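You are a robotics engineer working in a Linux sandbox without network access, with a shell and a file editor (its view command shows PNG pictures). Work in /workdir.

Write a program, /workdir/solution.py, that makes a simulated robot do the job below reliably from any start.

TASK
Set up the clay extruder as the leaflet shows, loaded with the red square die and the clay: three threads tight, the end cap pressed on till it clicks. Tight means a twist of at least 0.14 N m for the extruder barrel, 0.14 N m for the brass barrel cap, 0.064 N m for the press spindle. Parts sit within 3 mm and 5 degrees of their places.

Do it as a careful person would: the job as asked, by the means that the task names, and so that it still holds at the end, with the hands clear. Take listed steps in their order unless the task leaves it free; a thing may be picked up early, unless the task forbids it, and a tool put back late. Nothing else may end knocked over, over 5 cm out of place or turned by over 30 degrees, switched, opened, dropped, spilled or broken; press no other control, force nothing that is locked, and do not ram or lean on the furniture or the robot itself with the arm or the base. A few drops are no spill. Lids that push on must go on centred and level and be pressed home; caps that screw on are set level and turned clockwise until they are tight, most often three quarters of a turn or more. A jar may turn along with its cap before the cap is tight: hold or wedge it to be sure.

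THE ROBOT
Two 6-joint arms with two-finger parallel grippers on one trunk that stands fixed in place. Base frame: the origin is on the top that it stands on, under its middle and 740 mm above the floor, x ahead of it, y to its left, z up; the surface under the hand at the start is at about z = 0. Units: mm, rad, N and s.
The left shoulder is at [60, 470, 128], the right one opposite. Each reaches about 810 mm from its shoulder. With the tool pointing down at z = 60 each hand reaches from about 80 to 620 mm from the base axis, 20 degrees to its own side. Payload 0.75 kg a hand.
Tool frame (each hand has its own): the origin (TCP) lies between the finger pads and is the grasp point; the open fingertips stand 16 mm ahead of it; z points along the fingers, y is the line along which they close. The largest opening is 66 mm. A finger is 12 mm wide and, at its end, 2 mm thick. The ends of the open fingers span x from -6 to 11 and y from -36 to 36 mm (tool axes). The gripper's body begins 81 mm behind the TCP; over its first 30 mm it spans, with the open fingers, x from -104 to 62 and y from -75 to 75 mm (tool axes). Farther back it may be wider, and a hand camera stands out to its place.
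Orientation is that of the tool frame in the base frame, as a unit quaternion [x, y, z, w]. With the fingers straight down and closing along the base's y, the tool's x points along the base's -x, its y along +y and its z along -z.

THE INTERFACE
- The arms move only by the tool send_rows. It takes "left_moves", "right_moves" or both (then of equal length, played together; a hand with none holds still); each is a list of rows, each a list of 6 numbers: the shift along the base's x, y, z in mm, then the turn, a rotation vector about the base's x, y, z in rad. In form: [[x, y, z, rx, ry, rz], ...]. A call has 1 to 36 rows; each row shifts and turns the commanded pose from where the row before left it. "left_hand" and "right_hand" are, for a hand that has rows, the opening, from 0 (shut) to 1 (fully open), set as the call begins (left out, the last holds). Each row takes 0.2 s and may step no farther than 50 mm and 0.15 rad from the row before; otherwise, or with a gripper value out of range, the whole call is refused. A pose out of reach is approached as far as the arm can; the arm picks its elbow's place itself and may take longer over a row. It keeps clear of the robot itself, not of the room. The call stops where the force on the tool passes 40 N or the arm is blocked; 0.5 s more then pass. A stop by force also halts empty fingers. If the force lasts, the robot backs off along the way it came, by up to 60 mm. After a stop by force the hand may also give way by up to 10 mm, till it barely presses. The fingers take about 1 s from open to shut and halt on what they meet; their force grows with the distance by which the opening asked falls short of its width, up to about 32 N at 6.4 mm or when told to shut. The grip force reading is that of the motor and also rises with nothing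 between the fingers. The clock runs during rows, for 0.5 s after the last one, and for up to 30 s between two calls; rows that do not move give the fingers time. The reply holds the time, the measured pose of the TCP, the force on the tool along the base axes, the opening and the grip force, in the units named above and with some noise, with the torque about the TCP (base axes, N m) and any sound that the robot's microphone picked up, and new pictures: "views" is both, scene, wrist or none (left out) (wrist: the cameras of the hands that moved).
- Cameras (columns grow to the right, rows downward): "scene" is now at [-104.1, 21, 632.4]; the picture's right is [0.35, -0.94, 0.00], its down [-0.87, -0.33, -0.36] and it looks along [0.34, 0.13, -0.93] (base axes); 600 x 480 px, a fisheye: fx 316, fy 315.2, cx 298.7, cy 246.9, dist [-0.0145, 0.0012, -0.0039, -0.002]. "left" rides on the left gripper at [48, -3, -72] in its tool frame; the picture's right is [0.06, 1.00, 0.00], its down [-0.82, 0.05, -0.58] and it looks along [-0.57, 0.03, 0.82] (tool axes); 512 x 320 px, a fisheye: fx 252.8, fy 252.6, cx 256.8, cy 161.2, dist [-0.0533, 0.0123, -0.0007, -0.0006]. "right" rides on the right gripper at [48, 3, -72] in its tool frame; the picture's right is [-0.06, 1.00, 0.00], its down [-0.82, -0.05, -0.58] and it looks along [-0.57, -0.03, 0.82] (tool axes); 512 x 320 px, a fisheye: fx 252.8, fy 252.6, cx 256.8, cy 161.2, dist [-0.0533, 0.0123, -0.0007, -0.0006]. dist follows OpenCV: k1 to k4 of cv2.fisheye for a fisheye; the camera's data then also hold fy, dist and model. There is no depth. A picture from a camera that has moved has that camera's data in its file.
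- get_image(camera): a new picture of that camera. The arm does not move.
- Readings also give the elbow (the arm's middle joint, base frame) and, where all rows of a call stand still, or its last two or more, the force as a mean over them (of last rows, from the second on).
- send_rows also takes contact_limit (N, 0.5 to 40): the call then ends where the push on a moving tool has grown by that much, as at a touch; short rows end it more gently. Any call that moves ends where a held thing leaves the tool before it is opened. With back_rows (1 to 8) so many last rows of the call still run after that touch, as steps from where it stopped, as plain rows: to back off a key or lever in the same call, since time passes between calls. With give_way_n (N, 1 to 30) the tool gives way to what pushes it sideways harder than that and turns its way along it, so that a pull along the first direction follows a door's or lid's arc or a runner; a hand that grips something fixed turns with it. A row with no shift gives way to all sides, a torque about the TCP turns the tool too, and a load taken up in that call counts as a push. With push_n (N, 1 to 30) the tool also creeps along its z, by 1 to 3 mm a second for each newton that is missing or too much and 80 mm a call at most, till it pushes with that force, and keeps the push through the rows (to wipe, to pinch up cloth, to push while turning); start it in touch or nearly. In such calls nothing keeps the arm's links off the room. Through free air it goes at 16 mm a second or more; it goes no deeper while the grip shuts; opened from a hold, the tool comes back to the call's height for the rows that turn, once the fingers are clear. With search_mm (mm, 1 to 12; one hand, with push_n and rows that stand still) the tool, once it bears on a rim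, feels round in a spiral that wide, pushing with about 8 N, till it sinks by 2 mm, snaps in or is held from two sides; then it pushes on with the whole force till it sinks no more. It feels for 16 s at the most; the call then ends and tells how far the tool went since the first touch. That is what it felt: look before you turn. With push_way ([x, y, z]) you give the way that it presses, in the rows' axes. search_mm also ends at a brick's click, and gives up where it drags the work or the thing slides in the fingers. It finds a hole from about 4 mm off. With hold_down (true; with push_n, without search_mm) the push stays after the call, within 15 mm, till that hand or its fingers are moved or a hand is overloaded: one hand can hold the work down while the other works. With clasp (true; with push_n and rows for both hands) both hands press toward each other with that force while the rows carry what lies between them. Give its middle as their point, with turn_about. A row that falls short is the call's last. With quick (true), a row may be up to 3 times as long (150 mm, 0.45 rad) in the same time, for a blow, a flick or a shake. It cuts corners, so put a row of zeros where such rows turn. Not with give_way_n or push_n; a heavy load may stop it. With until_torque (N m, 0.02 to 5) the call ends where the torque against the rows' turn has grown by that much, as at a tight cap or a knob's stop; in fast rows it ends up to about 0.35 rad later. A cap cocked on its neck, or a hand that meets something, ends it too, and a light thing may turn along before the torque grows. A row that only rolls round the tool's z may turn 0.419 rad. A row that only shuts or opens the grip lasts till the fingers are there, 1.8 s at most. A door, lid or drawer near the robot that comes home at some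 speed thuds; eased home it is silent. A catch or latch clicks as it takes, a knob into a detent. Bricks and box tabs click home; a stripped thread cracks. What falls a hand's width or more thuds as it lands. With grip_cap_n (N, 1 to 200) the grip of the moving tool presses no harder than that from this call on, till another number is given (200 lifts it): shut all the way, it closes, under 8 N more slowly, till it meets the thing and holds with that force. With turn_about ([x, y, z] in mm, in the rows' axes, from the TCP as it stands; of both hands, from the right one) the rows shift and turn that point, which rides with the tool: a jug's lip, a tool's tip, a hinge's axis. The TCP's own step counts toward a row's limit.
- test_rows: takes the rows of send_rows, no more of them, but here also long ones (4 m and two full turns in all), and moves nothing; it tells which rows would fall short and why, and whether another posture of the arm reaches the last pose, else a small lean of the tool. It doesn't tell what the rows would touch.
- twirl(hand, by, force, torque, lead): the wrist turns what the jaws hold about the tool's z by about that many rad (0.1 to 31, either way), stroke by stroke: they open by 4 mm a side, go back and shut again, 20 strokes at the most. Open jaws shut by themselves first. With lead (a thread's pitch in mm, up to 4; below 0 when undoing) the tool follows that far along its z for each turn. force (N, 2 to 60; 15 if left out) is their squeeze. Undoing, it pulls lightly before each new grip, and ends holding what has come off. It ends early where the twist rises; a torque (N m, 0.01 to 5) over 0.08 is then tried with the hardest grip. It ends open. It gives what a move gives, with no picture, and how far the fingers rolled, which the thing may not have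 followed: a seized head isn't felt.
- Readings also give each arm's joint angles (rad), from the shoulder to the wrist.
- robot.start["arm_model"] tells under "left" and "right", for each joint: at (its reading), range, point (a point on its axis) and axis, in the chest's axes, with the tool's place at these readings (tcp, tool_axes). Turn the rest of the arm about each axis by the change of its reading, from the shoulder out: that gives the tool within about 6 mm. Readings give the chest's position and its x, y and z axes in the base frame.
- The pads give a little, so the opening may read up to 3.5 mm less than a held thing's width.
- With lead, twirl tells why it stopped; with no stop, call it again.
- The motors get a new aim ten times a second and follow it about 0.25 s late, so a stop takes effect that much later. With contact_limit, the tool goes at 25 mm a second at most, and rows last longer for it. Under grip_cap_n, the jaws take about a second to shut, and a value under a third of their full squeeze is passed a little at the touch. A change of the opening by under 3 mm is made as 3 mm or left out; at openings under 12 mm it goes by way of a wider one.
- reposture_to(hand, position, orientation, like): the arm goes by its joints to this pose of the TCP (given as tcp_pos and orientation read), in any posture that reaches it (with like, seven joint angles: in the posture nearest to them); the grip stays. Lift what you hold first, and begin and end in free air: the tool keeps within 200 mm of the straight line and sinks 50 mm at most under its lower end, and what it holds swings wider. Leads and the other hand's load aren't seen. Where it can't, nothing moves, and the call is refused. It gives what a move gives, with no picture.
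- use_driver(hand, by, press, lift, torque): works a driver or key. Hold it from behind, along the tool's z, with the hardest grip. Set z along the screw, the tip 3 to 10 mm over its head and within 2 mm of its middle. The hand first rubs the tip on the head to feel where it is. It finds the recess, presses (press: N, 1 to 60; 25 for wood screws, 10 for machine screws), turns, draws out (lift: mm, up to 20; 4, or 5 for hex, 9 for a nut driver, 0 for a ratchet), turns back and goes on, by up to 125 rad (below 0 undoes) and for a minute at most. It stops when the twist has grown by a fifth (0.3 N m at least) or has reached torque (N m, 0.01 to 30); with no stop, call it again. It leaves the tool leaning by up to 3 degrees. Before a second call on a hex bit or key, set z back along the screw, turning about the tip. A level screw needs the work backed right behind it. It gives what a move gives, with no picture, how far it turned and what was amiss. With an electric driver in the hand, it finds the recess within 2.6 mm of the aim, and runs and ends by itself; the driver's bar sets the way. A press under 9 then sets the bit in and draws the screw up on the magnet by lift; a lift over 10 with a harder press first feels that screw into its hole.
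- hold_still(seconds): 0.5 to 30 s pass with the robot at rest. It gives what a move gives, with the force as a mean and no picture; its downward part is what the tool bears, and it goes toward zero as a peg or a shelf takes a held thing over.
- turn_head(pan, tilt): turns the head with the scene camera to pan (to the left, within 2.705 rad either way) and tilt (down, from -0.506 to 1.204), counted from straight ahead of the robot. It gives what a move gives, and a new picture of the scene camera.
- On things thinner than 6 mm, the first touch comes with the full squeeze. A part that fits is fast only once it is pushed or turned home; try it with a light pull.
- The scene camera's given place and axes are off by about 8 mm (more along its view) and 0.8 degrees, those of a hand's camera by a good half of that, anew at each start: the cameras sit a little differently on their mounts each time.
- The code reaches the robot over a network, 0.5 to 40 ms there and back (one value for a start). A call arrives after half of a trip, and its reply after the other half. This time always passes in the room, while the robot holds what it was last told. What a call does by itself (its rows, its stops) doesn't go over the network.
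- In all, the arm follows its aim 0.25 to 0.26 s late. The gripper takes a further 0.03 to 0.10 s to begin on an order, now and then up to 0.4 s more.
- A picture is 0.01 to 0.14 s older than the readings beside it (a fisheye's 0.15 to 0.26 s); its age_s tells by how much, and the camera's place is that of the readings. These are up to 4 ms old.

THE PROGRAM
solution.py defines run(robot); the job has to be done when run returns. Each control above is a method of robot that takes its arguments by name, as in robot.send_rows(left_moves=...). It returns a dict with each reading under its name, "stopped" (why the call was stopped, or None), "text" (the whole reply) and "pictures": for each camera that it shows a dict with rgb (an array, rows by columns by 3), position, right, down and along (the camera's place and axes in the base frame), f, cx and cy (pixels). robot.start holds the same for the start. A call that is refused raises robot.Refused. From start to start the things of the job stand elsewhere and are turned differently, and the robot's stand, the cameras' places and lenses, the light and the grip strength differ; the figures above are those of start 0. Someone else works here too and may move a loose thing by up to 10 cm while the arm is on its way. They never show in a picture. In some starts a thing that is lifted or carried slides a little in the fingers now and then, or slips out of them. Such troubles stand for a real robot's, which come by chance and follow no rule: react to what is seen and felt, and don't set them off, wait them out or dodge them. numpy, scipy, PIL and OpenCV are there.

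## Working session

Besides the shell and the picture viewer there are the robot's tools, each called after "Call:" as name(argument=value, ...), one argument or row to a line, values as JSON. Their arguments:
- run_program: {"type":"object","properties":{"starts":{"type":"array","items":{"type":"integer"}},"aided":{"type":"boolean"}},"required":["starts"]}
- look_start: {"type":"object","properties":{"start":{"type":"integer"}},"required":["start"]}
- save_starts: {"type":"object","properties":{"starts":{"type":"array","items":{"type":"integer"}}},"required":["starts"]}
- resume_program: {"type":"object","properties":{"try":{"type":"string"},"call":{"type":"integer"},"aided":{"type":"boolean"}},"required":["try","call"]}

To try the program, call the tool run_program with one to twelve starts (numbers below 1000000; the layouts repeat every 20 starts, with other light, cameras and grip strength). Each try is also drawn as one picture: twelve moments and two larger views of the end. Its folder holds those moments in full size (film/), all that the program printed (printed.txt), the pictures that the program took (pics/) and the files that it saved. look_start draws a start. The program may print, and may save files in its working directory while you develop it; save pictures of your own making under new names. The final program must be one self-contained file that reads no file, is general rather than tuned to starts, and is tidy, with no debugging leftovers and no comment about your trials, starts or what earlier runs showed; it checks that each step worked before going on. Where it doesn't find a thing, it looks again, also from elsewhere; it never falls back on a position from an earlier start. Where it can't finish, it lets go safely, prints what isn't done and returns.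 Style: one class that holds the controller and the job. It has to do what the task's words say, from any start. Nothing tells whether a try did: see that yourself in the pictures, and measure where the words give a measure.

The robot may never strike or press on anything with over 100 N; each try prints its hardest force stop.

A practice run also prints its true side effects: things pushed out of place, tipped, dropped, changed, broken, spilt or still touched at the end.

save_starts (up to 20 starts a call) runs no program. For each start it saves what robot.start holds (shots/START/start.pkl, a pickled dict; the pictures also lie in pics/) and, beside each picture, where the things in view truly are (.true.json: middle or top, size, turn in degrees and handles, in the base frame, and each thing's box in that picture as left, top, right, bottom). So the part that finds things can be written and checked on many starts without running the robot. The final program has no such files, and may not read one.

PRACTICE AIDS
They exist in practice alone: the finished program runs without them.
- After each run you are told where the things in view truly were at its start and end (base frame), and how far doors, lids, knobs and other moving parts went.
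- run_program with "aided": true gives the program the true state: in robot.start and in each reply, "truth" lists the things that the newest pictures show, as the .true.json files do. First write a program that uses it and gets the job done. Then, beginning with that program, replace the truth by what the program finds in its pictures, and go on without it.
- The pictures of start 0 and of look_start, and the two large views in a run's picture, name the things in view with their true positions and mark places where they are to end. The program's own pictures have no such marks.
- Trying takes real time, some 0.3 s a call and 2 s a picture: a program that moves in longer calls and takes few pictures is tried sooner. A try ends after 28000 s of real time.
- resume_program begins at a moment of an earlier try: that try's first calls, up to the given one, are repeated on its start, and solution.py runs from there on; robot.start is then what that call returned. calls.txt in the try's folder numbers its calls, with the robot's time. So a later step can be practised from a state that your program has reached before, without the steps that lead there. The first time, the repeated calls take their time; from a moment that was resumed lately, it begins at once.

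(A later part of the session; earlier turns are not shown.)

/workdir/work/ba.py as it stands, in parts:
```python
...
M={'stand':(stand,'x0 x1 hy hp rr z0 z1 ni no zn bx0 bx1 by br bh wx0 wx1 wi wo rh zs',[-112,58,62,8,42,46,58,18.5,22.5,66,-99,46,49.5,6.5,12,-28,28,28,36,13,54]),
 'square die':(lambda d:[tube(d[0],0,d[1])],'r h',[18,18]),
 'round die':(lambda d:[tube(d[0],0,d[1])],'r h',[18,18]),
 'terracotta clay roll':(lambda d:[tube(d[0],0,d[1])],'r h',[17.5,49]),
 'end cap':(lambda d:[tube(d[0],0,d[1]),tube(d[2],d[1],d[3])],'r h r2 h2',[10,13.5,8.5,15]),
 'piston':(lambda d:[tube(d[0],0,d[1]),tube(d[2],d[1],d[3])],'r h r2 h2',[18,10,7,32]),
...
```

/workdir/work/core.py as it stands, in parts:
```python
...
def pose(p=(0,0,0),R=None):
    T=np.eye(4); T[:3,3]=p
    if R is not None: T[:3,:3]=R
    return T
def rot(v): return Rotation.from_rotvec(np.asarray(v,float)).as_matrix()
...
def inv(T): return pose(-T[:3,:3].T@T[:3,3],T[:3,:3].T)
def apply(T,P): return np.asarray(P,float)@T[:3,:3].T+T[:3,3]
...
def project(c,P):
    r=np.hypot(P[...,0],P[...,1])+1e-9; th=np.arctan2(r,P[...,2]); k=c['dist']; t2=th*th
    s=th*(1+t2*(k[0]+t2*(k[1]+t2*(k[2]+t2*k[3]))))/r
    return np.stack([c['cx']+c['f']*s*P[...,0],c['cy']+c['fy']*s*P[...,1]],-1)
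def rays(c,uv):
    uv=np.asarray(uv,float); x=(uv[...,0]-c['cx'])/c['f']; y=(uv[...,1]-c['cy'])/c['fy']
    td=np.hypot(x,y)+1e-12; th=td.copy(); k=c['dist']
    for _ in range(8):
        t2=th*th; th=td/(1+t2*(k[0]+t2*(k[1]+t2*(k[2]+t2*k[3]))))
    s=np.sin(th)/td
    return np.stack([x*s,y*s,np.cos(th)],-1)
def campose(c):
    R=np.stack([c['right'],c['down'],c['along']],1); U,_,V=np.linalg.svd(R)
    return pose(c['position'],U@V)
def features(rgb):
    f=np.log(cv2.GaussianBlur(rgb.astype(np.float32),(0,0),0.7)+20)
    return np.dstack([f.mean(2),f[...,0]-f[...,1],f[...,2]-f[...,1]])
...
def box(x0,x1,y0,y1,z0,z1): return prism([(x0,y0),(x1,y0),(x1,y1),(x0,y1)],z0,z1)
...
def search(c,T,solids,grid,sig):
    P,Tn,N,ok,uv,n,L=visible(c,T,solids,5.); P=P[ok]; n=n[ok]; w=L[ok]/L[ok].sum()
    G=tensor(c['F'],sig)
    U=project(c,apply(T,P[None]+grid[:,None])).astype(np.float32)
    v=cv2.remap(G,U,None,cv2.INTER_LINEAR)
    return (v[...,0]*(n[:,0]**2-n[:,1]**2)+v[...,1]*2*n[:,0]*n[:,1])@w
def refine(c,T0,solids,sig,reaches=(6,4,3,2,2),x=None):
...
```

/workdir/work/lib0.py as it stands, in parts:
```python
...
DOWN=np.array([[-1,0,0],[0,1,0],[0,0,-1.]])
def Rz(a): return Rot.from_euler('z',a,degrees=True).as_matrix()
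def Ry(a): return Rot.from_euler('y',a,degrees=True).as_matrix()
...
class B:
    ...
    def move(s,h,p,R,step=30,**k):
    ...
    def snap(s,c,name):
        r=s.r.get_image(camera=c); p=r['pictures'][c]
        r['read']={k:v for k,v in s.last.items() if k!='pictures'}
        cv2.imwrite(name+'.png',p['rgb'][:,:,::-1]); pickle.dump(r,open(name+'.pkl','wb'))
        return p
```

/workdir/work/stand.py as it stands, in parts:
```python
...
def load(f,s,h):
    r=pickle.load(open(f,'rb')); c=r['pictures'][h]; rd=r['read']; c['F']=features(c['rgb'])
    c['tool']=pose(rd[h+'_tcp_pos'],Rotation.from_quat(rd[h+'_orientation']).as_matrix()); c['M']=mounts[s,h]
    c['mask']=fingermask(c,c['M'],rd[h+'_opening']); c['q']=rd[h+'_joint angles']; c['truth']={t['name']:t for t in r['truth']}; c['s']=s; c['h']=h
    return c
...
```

```bash
cd /workdir; cat > work/lf.py <<'E'
import sys,pickle,os,json; sys.path.insert(0,'work')
from ba import *
V,D,pos=pickle.load(open('work/V3.pkl','rb'))
ims=[]
for s in (0,6,8,19):
    r=pickle.load(open(f'runs/005_start{s}/scene.pkl','rb')); c=r['pictures']['scene']; c['F']=features(c['rgb']); T={t['name']:t for t in r['truth']}
    S=pose(np.array(T['round die']['centre'])+[100,-200,-9]); C=inv(campose(c)); sol=M['stand'][0](D['stand'])
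    gg=np.stack(np.meshgrid(np.arange(-40,41,2.),np.arange(-40,41,2.),[0]),-1).reshape(-1,3); sh=gg[search(c,C@S,sol,gg,1.).argmax()]
    X,x,q,H=refine(c,C@S,sol,[20,20,20,.015,.015,.02],(3,2,2),np.r_[sh,0,0,0]); C=X@inv(S)
    t=T['leaflet']; O=pose([*t['centre'][:2],0],rot([0,0,np.radians(t['yaw']+90)]))
    m=(c['F'][...,0]>np.median(c['F'][200:300,200:400,0])+.25).astype(np.uint8); n,lab,st,_=cv2.connectedComponentsWithStats(m); k=1+st[1:,4].argmax()
    cnt=max(cv2.findContours((lab==k).astype(np.uint8),cv2.RETR_EXTERNAL,cv2.CHAIN_APPROX_NONE)[0],key=len); q=cv2.approxPolyDP(cv2.convexHull(cnt),15,True)[:,0].astype(float)
    E=inv(C@O); d=rays(c,q)@E[:3,:3].T; 
    print(s,[np.round(E[:3,3]+dd*(((0 if v>q[:,1].mean() else 265)-E[2,3])/dd[2])) for dd,(u,v) in zip(d,q)])
def g(n): 
    im=cv2.imread(f'runs/004_start0/{n}.png'); return cv2.resize((255*(im/255.)**0.8).astype(np.uint8)[20:300,106:406],None,fx=2,fy=2,interpolation=cv2.INTER_CUBIC)
# tray & wheel ortho
for n,h,k,z,span in (('tray0','left','catch tray',18,160),('wheel0','right','hand wheel',14,80),('wheel1','right','hand wheel',14,80)):
    c=load(f'runs/004_start0/{n}.pkl',0,h); t=c['truth'][k]; O=pose([*t['centre'][:2],0],rot([0,0,np.radians(t['yaw'])])); T=inv(c['tool']@c['M'])@O
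    sol=[box(-25,25,-65,65,0,18)] if 'tray' in n else M[k][0](D[k])
    gg=np.stack(np.meshgrid(np.arange(-24,25,1.5),np.arange(-24,25,1.5),np.arange(-16,17,4)),-1).reshape(-1,3)
    if 'tray' in n: T,x,q,H=refine(c,T,sol,[20,20,20,.1,.1,.1],(5,4,3,2),np.r_[gg[search(c,T,sol,gg,1.5).argmax()],0,0,0])
    else: T=[v for v in V if v.get('close')==k][int(n[-1])]['W']@O
    u,v=np.meshgrid(*[np.linspace(-span/2,span/2,560)]*2); U=project(c,apply(T,np.dstack([u,-v,0*u+z]))).astype(np.float32)
    ims.append(cv2.remap(c['rgb'][:,:,::-1].copy(),U,None,cv2.INTER_CUBIC))
cv2.imwrite('work/a.png',np.vstack([np.hstack(ims),np.hstack([g('tray1'),g('tray2'),g('stand1')])]))
E
export OMP_NUM_THREADS=1 OPENBLAS_NUM_THREADS=1; python3 work/lf.py; cat work/lib0.py > solution.py; cat >> solution.py <<'E'
def run(robot):
    b=B(robot)
    import os; print(os.path.exists('/workdir/work/core.py'),os.getcwd())
    b.move('right',[250,-150,200],DOWN)
    b.move('left',[250,130,170],Rz(-90)@Ry(-55)@DOWN); b.snap('left','g0')
    b.move('right',[250,-150,200],Rz(90)@DOWN); b.snap('left','g1')
    b.snap('scene','g2')
E
```

```text
Traceback (most recent call last):
  File "/workdir/work/lf.py", line 10, in <module>
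    t=T['leaflet']; O=pose([*t['centre'][:2],0],rot([0,0,np.radians(t['yaw']+90)]))
      ~^^^^^^^^^^^
KeyError: 'leaflet'
```

Call:
run_program(
  starts=[4],
  aided=true,
)

```text
start 4: the program ran to its end; ended at 9 s after 6 calls; force stops 0; side effects: none; picture: runs/009_start4/film.png
truly, at the start (base frame, mm): catch tray middle [285.0, 173.0, 9.0], turned 17.0 degrees; square die middle [377.0, 194.0, 9.0], turned -54.0 degrees; terracotta clay roll middle [459.0, 300.0, 25.0], turned 59.0 degrees; piston middle [407.0, 96.0, 16.0], turned 14.0 degrees; hand wheel middle [350.0, -329.0, 7.0], turned -8.0 degrees; extruder barrel middle [43.0, 106.0, 44.0], turned 166.0 degrees; brass barrel cap middle [134.0, -65.0, 18.0], turned 89.0 degrees; press spindle middle [250.0, -147.0, 51.0], turned -109.0 degrees; end cap middle [114.0, -291.0, 8.0], turned 61.0 degrees; spindle block middle [250.0, -147.0, 16.0], turned -109.0 degrees; round die middle [200.0, 180.0, 9.0], turned -90.0 degrees; leaflet middle [608.0, 5.0, 133.0], turned -88.0 degrees; triangle die middle [200.0, 320.0, 9.0], turned -90.0 degrees
truly, at the end (base frame, mm): catch tray middle [285.0, 173.0, 9.0], turned 17.0 degrees; square die middle [377.0, 194.0, 9.0], turned -54.0 degrees; terracotta clay roll middle [459.0, 300.0, 25.0], turned 59.0 degrees; piston middle [407.0, 96.0, 16.0], turned 14.0 degrees; hand wheel middle [350.0, -329.0, 7.0], turned -8.0 degrees; extruder barrel middle [43.0, 106.0, 44.0], turned 166.0 degrees; brass barrel cap middle [134.0, -65.0, 18.0], turned 89.0 degrees; press spindle middle [250.0, -147.0, 51.0], turned -109.0 degrees; end cap middle [114.0, -291.0, 8.0], turned 61.0 degrees; round die middle [200.0, 180.0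, 9.0], turned -90.0 degrees; spindle block middle [250.0, -147.0, 16.0], turned -109.0 degrees; triangle die middle [200.0, 320.0, 9.0], turned -90.0 degrees; leaflet middle [608.0, 5.0, 133.0], turned -88.0 degrees
True /workdir/runs/009_start4
move right [ 250. -150.  200.] err [ 0.3 -0.7 -2. ] [-0.9  0.3  0.1] None [1.035, 0.058, 0.0, 1.602, -0.003, 1.499, 1.031] [2.39, 3.99, 1.26]
move left [250. 130. 170.] err [-0.8  0.8  4.1] [-0.3  0.6 -1. ] None [0.737, -0.201, 0.0, 2.279, 1.204, 0.728, -1.669] [1.24, -1.52, 0.76]
move right [ 250. -150.  200.] err [-1.8 -1.1 -2.7] [-0.5  1.3 -0.2] None [1.03, 0.054, 0.0, 1.609, 0.014, 1.499, -0.539] [-0.09, -0.57, -1.24]
```

```bash
cd /workdir; python3 -c "
import cv2,numpy as np
ims=[cv2.resize((255*(cv2.imread(f'runs/007_start4/g{i}.png')[::-1,::-1][:,80:430]/255.)**.55).astype(np.uint8),None,fx=1.6,fy=1.6) for i in (0,1)]
a=cv2.imread('work/a.png'); b=np.hstack(ims); b=cv2.copyMakeBorder(b,0,0,0,a.shape[1]-b.shape[1],0); cv2.imwrite('work/a.png',np.vstack([a,b]))"
```

```text
[ WARN:0@0.012] global loadsave.cpp:275 findDecoder imread_('runs/007_start4/g0.png'): can't open/read file: check file path/integrity
Traceback (most recent call last):
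  File "<string>", line 3, in <module>
    ims=[cv2.resize((255*(cv2.imread(f'runs/007_start4/g{i}.png')[::-1,::-1][:,80:430]/255.)**.55).astype(np.uint8),None,fx=1.6,fy=1.6) for i in (0,1)]
                          ~~~~~~~~~~~~~~~~~~~~~~~~~~~~~~~~~~~~~~~^^^^^^^^^^^
TypeError: 'NoneType' object is not subscriptable
```

View /workdir/work/a.png

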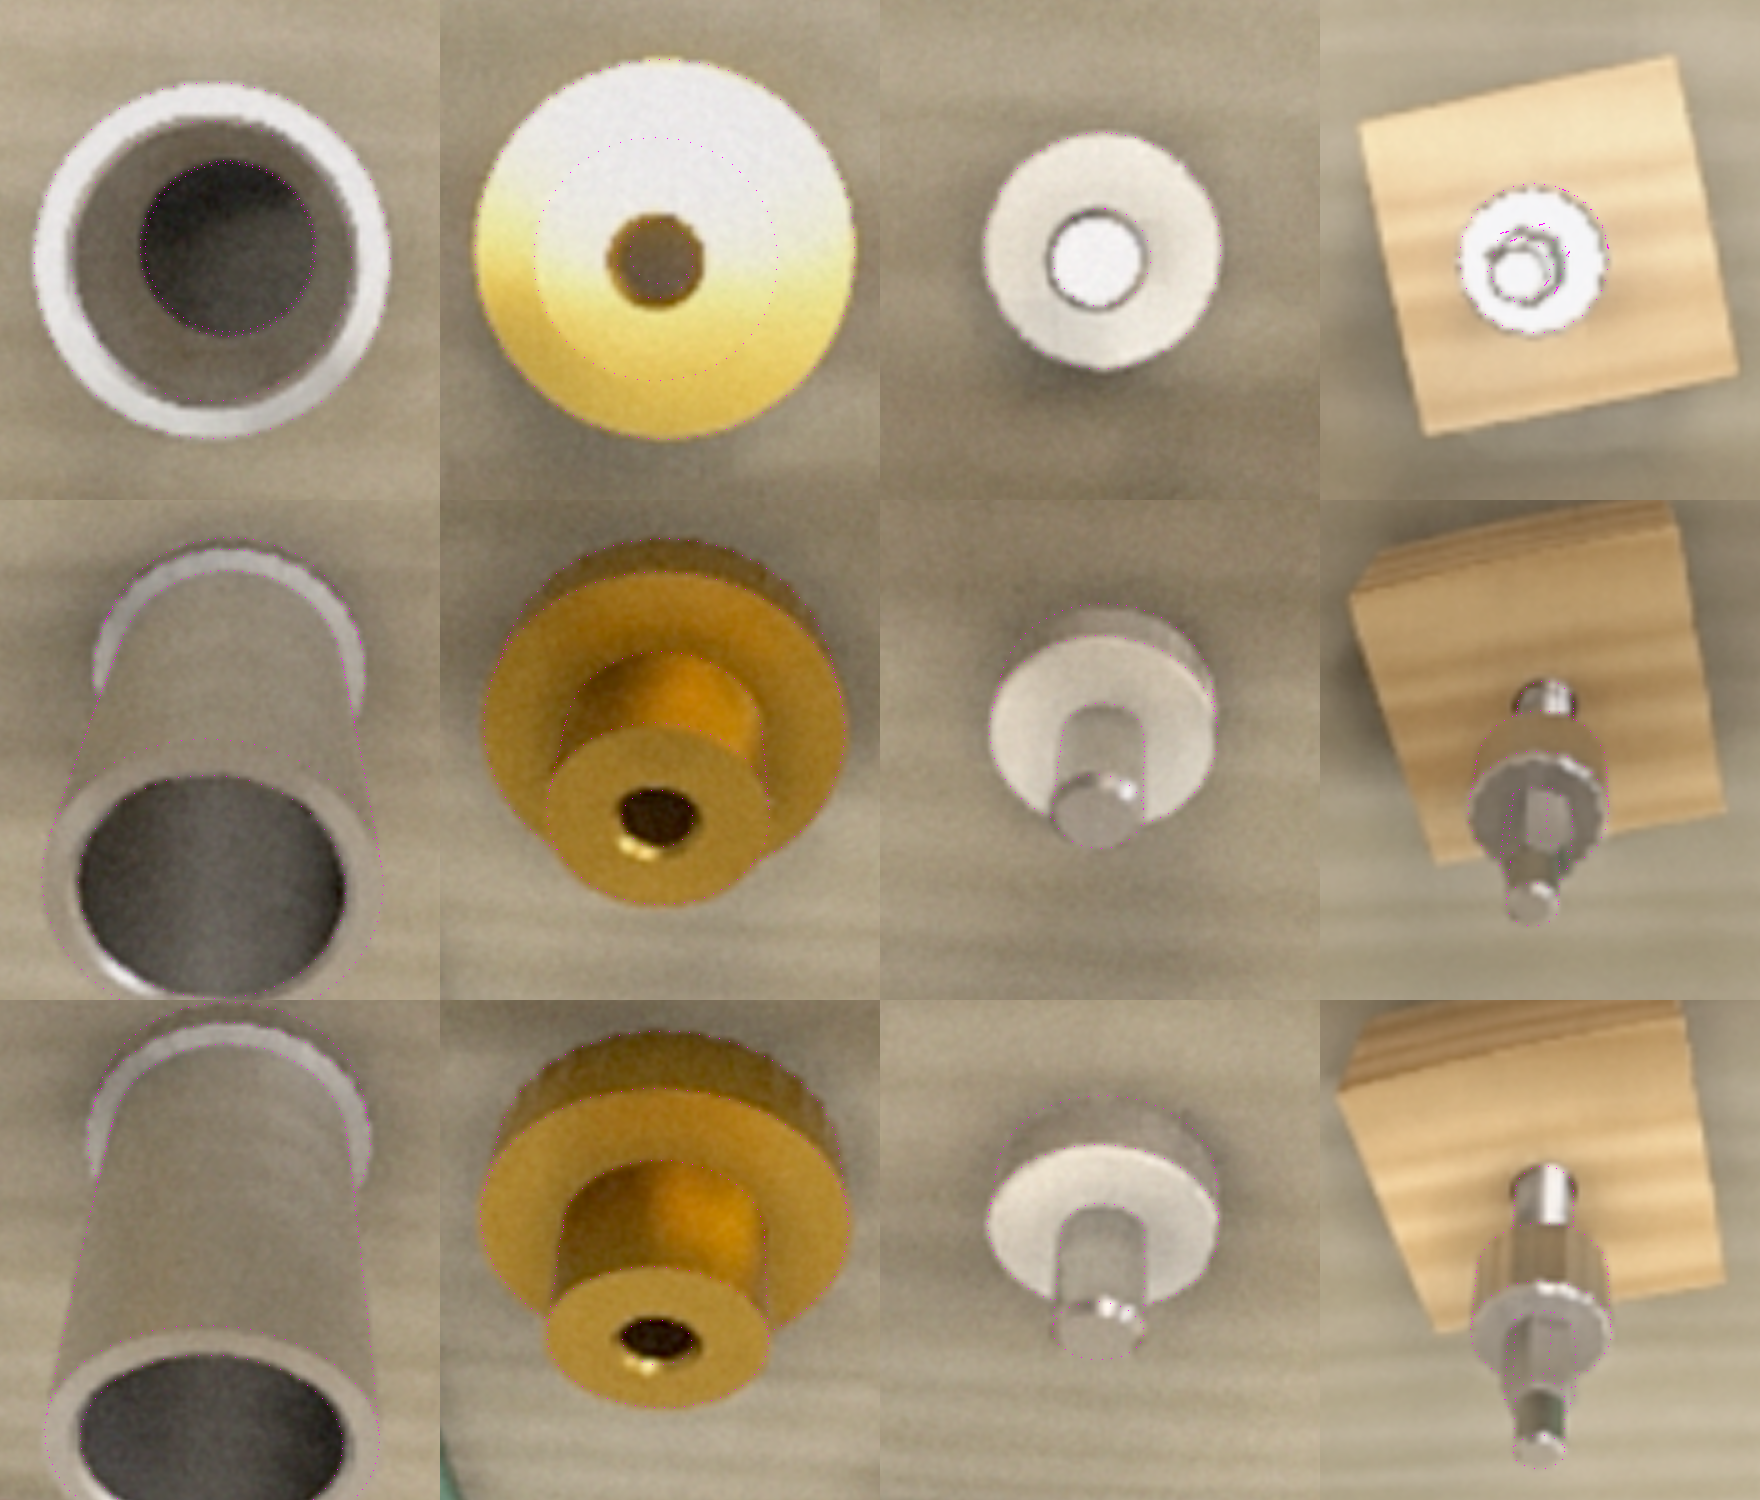

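```bash
cd /workdir; python3 - <<'E'
import json
tr={}
for s in range(60):
    for c in ('scene','left','right'):
        for t in json.load(open(f'shots/{s}/pics/000_{c}.true.json'))['things']: tr.setdefault(s%20,{})[t['name']]=t
json.dump(tr,open('work/truth.json','w')); print([s for s in tr if 'leaflet' not in tr[s]])
E
sed -i "s/t=T\['leaflet'\];/t=json.load(open('work\/truth.json'))[str(s)]['leaflet'];/" work/lf.py
export OMP_NUM_THREADS=1 OPENBLAS_NUM_THREADS=1; python3 work/lf.py && python3 -c "
import cv2,numpy as np
ims=[cv2.resize((255*(cv2.imread(f'runs/009_start4/g{i}.png')[::-1,::-1][:,80:430]/255.)**.55).astype(np.uint8),None,fx=1.6,fy=1.6) for i in (0,1)]
a=cv2.imread('work/a.png'); b=np.hstack(ims); b=cv2.copyMakeBorder(b,0,0,0,a.shape[1]-b.shape[1],0); cv2.imwrite('work/b.png',np.vstack([a,b]))"
```

```text
[2]
0 [array([  60., -211.,  265.]), array([ -92., -205.,    0.]), array([ 290., 1562.,    0.]), array([ 831., 1272.,  265.])]
6 [array([  50., -213.,  265.]), array([ -93., -208.,    0.]), array([-86., 211.,   0.]), array([ 68., 210., 265.])]
8 [array([  58., -210.,  265.]), array([ -83., -211.,    0.]), array([-88., 211.,   0.]), array([ 58., 209., 265.])]
19 [array([  60., -211.,  265.]), array([ -85., -211.,    0.]), array([-83., 210.,   0.]), array([ 60., 211., 265.])]Traceback (most recent call last):
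  File "/workdir/work/lf.py", line 26, in <module>
    cv2.imwrite('work/a.png',np.vstack([np.hstack(ims),np.hstack([g('tray1'),g('tray2'),g('stand1')])]))
                             ~~~~~~~~~^^^^^^^^^^^^^^^^^^^^^^^^^^^^^^^^^^^^^^^^^^^^^^^^^^^^^^^^^^^^^^^^^
    return _nx.concatenate(arrs, 0, dtype=dtype, casting=casting)
           ~~~~~~~~~~~~~~~^^^^^^^^^^^^^^^^^^^^^^^^^^^^^^^^^^^^^^^
ValueError: all the input array dimensions except for the concatenation axis must match exactly, but along dimension 1, the array at index 0 has size 1680 and the array at index 1 has size 1800
```

```bash
cd /workdir; ls; ls work; cat work/core.py
```

```text
pics
runs
shots
solution.py
start0
work
V.pkl
V2.pkl
V3.pkl
a.png
b.png
ba.py
ba2.py
cam.py
col.py
core.py
fing.py
fing2.py
fr.py
kin.py
kin2.py
lf.py
lib0.py
m.py
m2.py
m3.py
mounts.pkl
sc0.png
sc1.png
sc2.png
sc3.png
sc4.png
stand.py
truth.json
import numpy as np, cv2
from scipy.spatial.transform import Rotation
from scipy.optimize import least_squares

def pose(p=(0,0,0),R=None):
    T=np.eye(4); T[:3,3]=p
    if R is not None: T[:3,:3]=R
    return T
def rot(v): return Rotation.from_rotvec(np.asarray(v,float)).as_matrix()
def rotvec(R): return Rotation.from_matrix(R).as_rotvec()
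def inv(T): return pose(-T[:3,:3].T@T[:3,3],T[:3,:3].T)
def apply(T,P): return np.asarray(P,float)@T[:3,:3].T+T[:3,3]
def twist(x): return pose(x[:3],rot(x[3:6]))
def project(c,P):
    r=np.hypot(P[...,0],P[...,1])+1e-9; th=np.arctan2(r,P[...,2]); k=c['dist']; t2=th*th
    s=th*(1+t2*(k[0]+t2*(k[1]+t2*(k[2]+t2*k[3]))))/r
    return np.stack([c['cx']+c['f']*s*P[...,0],c['cy']+c['fy']*s*P[...,1]],-1)
def rays(c,uv):
    uv=np.asarray(uv,float); x=(uv[...,0]-c['cx'])/c['f']; y=(uv[...,1]-c['cy'])/c['fy']
    td=np.hypot(x,y)+1e-12; th=td.copy(); k=c['dist']
    for _ in range(8):
        t2=th*th; th=td/(1+t2*(k[0]+t2*(k[1]+t2*(k[2]+t2*k[3]))))
    s=np.sin(th)/td
    return np.stack([x*s,y*s,np.cos(th)],-1)
def campose(c):
    R=np.stack([c['right'],c['down'],c['along']],1); U,_,V=np.linalg.svd(R)
    return pose(c['position'],U@V)
def features(rgb):
    f=np.log(cv2.GaussianBlur(rgb.astype(np.float32),(0,0),0.7)+20)
    return np.dstack([f.mean(2),f[...,0]-f[...,1],f[...,2]-f[...,1]])
def tube(ro,z0,z1,ri=0,x=0,y=0): return ('tube',x,y,ri,ro,z0,z1)
def prism(poly,z0,z1): return ('prism',np.array(poly,float),z0,z1)
def box(x0,x1,y0,y1,z0,z1): return prism([(x0,y0),(x1,y0),(x1,y1),(x0,y1)],z0,z1)
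def ngon(n,r,phase=0,x=0,y=0):
    a=phase+np.arange(n)*2*np.pi/n; return np.c_[x+r*np.cos(a),y+r*np.sin(a)]
def outline(solids,eye,counts=None,step=3.):
    Ps,Ts,Ns=[],[],[]
    def cnt(L):
        n=counts[len(Ns)] if counts else max(2,int(L/step)); Ns.append(n); return (np.arange(n)+.5)/n
    def line(a,b):
        a=np.array(a,float);b=np.array(b,float); t=cnt(np.linalg.norm(b-a))
        Ps.append(a+t[:,None]*(b-a)); Ts.append(np.tile((b-a)/np.linalg.norm(b-a),(len(t),1)))
    for s in solids:
        if s[0]=='tube':
            _,x,y,ri,ro,z0,z1=s
            for r in ((ri,ro) if ri else (ro,)):
                for z in (z0,z1):
                    a=cnt(2*np.pi*r)*2*np.pi
                    Ps.append(np.c_[x+r*np.cos(a),y+r*np.sin(a),np.full(len(a),z)]); Ts.append(np.c_[-np.sin(a),np.cos(a),0*a])
            d=np.hypot(eye[0]-x,eye[1]-y); b=np.arctan2(eye[1]-y,eye[0]-x); w=np.arccos(min(1,ro/max(d,1e-6)))
            for a in (b-w,b+w):
                q=[x+ro*np.cos(a),y+ro*np.sin(a)]; line(q+[z0],q+[z1])
        elif s[0]=='prism':
            _,poly,z0,z1=s
            for a,b in zip(poly,np.roll(poly,-1,0)):
                line([*a,z0],[*b,z0]); line([*a,z1],[*b,z1]); line([*a,z0],[*a,z1])
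        else: line(s[1],s[2])
    return np.vstack(Ps),np.vstack(Ts),Ns
def hidden(solids,P,eye,eps=.3):
    D=eye-P; D=D/np.linalg.norm(D,axis=1)[:,None]; dz=np.where(abs(D[:,2])<1e-9,1e-9,D[:,2])
    out=np.zeros(len(P),bool)
    for s in solids:
        if s[0]=='line': continue
        a=(s[-2]+.02-P[:,2])/dz; b=(s[-1]-.02-P[:,2])/dz
        lo=np.maximum(np.minimum(a,b),0); hi=np.maximum(a,b)
        if s[0]=='tube':
            q=P[:,:2]-s[1:3]; A=(D[:,:2]**2).sum(1)+1e-12; B=(q*D[:,:2]).sum(1)/A; C=(q*q).sum(1)/A
            w=np.sqrt(np.maximum(B*B-C+(s[4]-.05)**2/A,0))
            lo=np.maximum(lo,-B-w); hi=np.minimum(hi,-B+w); L=np.maximum(hi-lo,0)
            if s[3]:
                w=np.sqrt(np.maximum(B*B-C+(s[3]+.05)**2/A,0))
                L-=np.maximum(np.minimum(hi,-B+w)-np.maximum(lo,-B-w),0)
        else:
            poly=s[1]; e=np.roll(poly,-1,0)-poly; n=np.c_[e[:,1],-e[:,0]]; n/=np.linalg.norm(n,axis=1)[:,None]
            den=D[:,:2]@n.T; den=np.where(abs(den)<1e-9,1e-9,den); t=((poly*n).sum(1)-.05-P[:,:2]@n.T)/den
            lo=np.maximum(lo,np.where(den<0,t,-1e9).max(1)); hi=np.minimum(hi,np.where(den>0,t,1e9).min(1)); L=hi-lo
        out|=L>eps
    return out
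def normals(c,T,P,Tn):
    uv=project(c,apply(T,P)); t=project(c,apply(T,P+.2*Tn))-uv; L=np.linalg.norm(t,axis=1)+1e-9
    return uv,np.c_[-t[:,1],t[:,0]]/L[:,None],L/.2
def inside(c,uv,m=3):
    h,w=c['rgb'].shape[:2]
    return (uv[:,0]>m)&(uv[:,0]<w-1-m)&(uv[:,1]>m)&(uv[:,1]<h-1-m)&(np.hypot(uv[:,0]-w/2,uv[:,1]-h/2)<(250 if w==512 else 320))
def measure(F,uv,n,reach):
    s=np.arange(-reach-1.5,reach+1.51,.5); t=np.c_[n[:,1],-n[:,0]]
    prof=0
    for k in (-1.5,0,1.5):
        m=(uv[:,None]+s[None,:,None]*n[:,None]+k*t[:,None]).astype(np.float32)
        prof=prof+cv2.remap(F,m[...,0],m[...,1],cv2.INTER_CUBIC,borderMode=cv2.BORDER_REPLICATE)/3
    g=np.linalg.norm(prof[:,4:]-prof[:,:-4],axis=2)/2; s=s[2:-2]
    c=g[:,1:-1]; peak=(c>=g[:,:-2])&(c>g[:,2:])
    sc=peak*np.minimum(c,.08)*np.exp(-.5*(s[1:-1]/(.6*reach))**2)
    i=sc.argmax(1); r=np.arange(len(uv)); a,b,d=g[r,i],g[r,i+1],g[r,i+2]
    off=s[i+1]+.25*(a-d)/np.minimum(a-2*b+d,-1e-9)
    ok=sc[r,i]>0
    return np.where(ok,off,0),np.where(ok,b,0)
def draw(c,T,solids,scale=2,im=None,col=(255,0,255),gamma=.7):
    if im is None:
        im=cv2.resize((255*(c['rgb'][:,:,::-1]/255.)**gamma).astype(np.uint8),None,fx=scale,fy=scale,interpolation=cv2.INTER_CUBIC)
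    eye=inv(T)[:3,3]; P,Tn,_=outline(solids,eye,step=1.5); P=P[~hidden(solids,P,eye)]
    for u,v in (project(c,apply(T,P))+.5)*scale:
        if 0<=u<im.shape[1] and 0<=v<im.shape[0]: im[int(v),int(u)]=col
    return im
def tensor(F,sig):
    gx=cv2.Sobel(F,cv2.CV_32F,1,0)/8; gy=cv2.Sobel(F,cv2.CV_32F,0,1)/8
    a=(gx*gx).sum(2); b=(gx*gy).sum(2); d=(gy*gy).sum(2); e=a+d+1e-9
    k=np.sqrt(e)/(np.sqrt(e)+.04)/e
    return cv2.GaussianBlur(np.dstack([(a-d)*k,2*b*k]),(0,0),sig)
def visible(c,T,solids,step=3.,extra=()):
    eye=inv(T)[:3,3]; P,Tn,N=outline(solids,eye,step=step); ok=~hidden(list(solids)+list(extra),P,eye)
    uv,n,L=normals(c,T,P,Tn); ok&=inside(c,uv)
    if 'mask' in c: ok[ok]&=c['mask'][uv[ok,1].round().astype(int),uv[ok,0].round().astype(int)]==0
    return P,Tn,N,ok,uv,n,L
def search(c,T,solids,grid,sig):
    P,Tn,N,ok,uv,n,L=visible(c,T,solids,5.); P=P[ok]; n=n[ok]; w=L[ok]/L[ok].sum()
    G=tensor(c['F'],sig)
    U=project(c,apply(T,P[None]+grid[:,None])).astype(np.float32)
    v=cv2.remap(G,U,None,cv2.INTER_LINEAR)
    return (v[...,0]*(n[:,0]**2-n[:,1]**2)+v[...,1]*2*n[:,0]*n[:,1])@w
def refine(c,T0,solids,sig,reaches=(6,4,3,2,2),x=None):
    x=np.zeros(6) if x is None else x.copy(); sig=np.asarray(sig,float)
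    for reach in reaches:
        P,Tn,N,ok,uv,n,L=visible(c,T0@twist(x),solids,2.); P=P[ok]; n=n[ok]; uv=uv[ok]
        off,st=measure(c['F'],uv,n,reach); q=uv+off[:,None]*n; w0=np.clip((st-.012)/.04,0,1)*np.minimum(L[ok]/2,1)
        f=lambda x:((project(c,apply(T0@twist(x),P))-q)*n).sum(1)
        for _ in range(3):
            r=f(x); J=np.stack([(f(x+e)-r)/1e-4 for e in np.eye(6)*1e-4],1)
            w=w0/(1+(r/(.25*reach))**2)**1.5
            H=J.T@(J*w[:,None])+np.diag(1/sig**2); x-=np.linalg.solve(H,J.T@(w*r)+x/sig**2)
    r=f(x); good=(abs(r)<1)&(st>.02)
    return T0@twist(x),x,good.mean() if len(good) else 0,H
def fingermask(c,M,o):
    m=np.zeros(c['rgb'].shape[:2],np.uint8)
    pts=np.array([[9.25,.46,17.39],[-.59,.06,16.2],[-27.74,7.76,-61.31],[-27.74,60,-61.31],[33,60,-45],[30,20,-45],[19.53,24.3,-35.16]])
    for sg in (1,-1):
        P=np.vstack([np.linspace(a,b,8) for a,b in zip(pts,np.roll(pts,-1,0))]); P=(P+[0,o/2,0])*[1,sg,1]
        cv2.fillPoly(m,[project(c,apply(inv(M),P)).round().astype(np.int32)],1)
    return cv2.dilate(m,np.ones((7,7),np.uint8))
```

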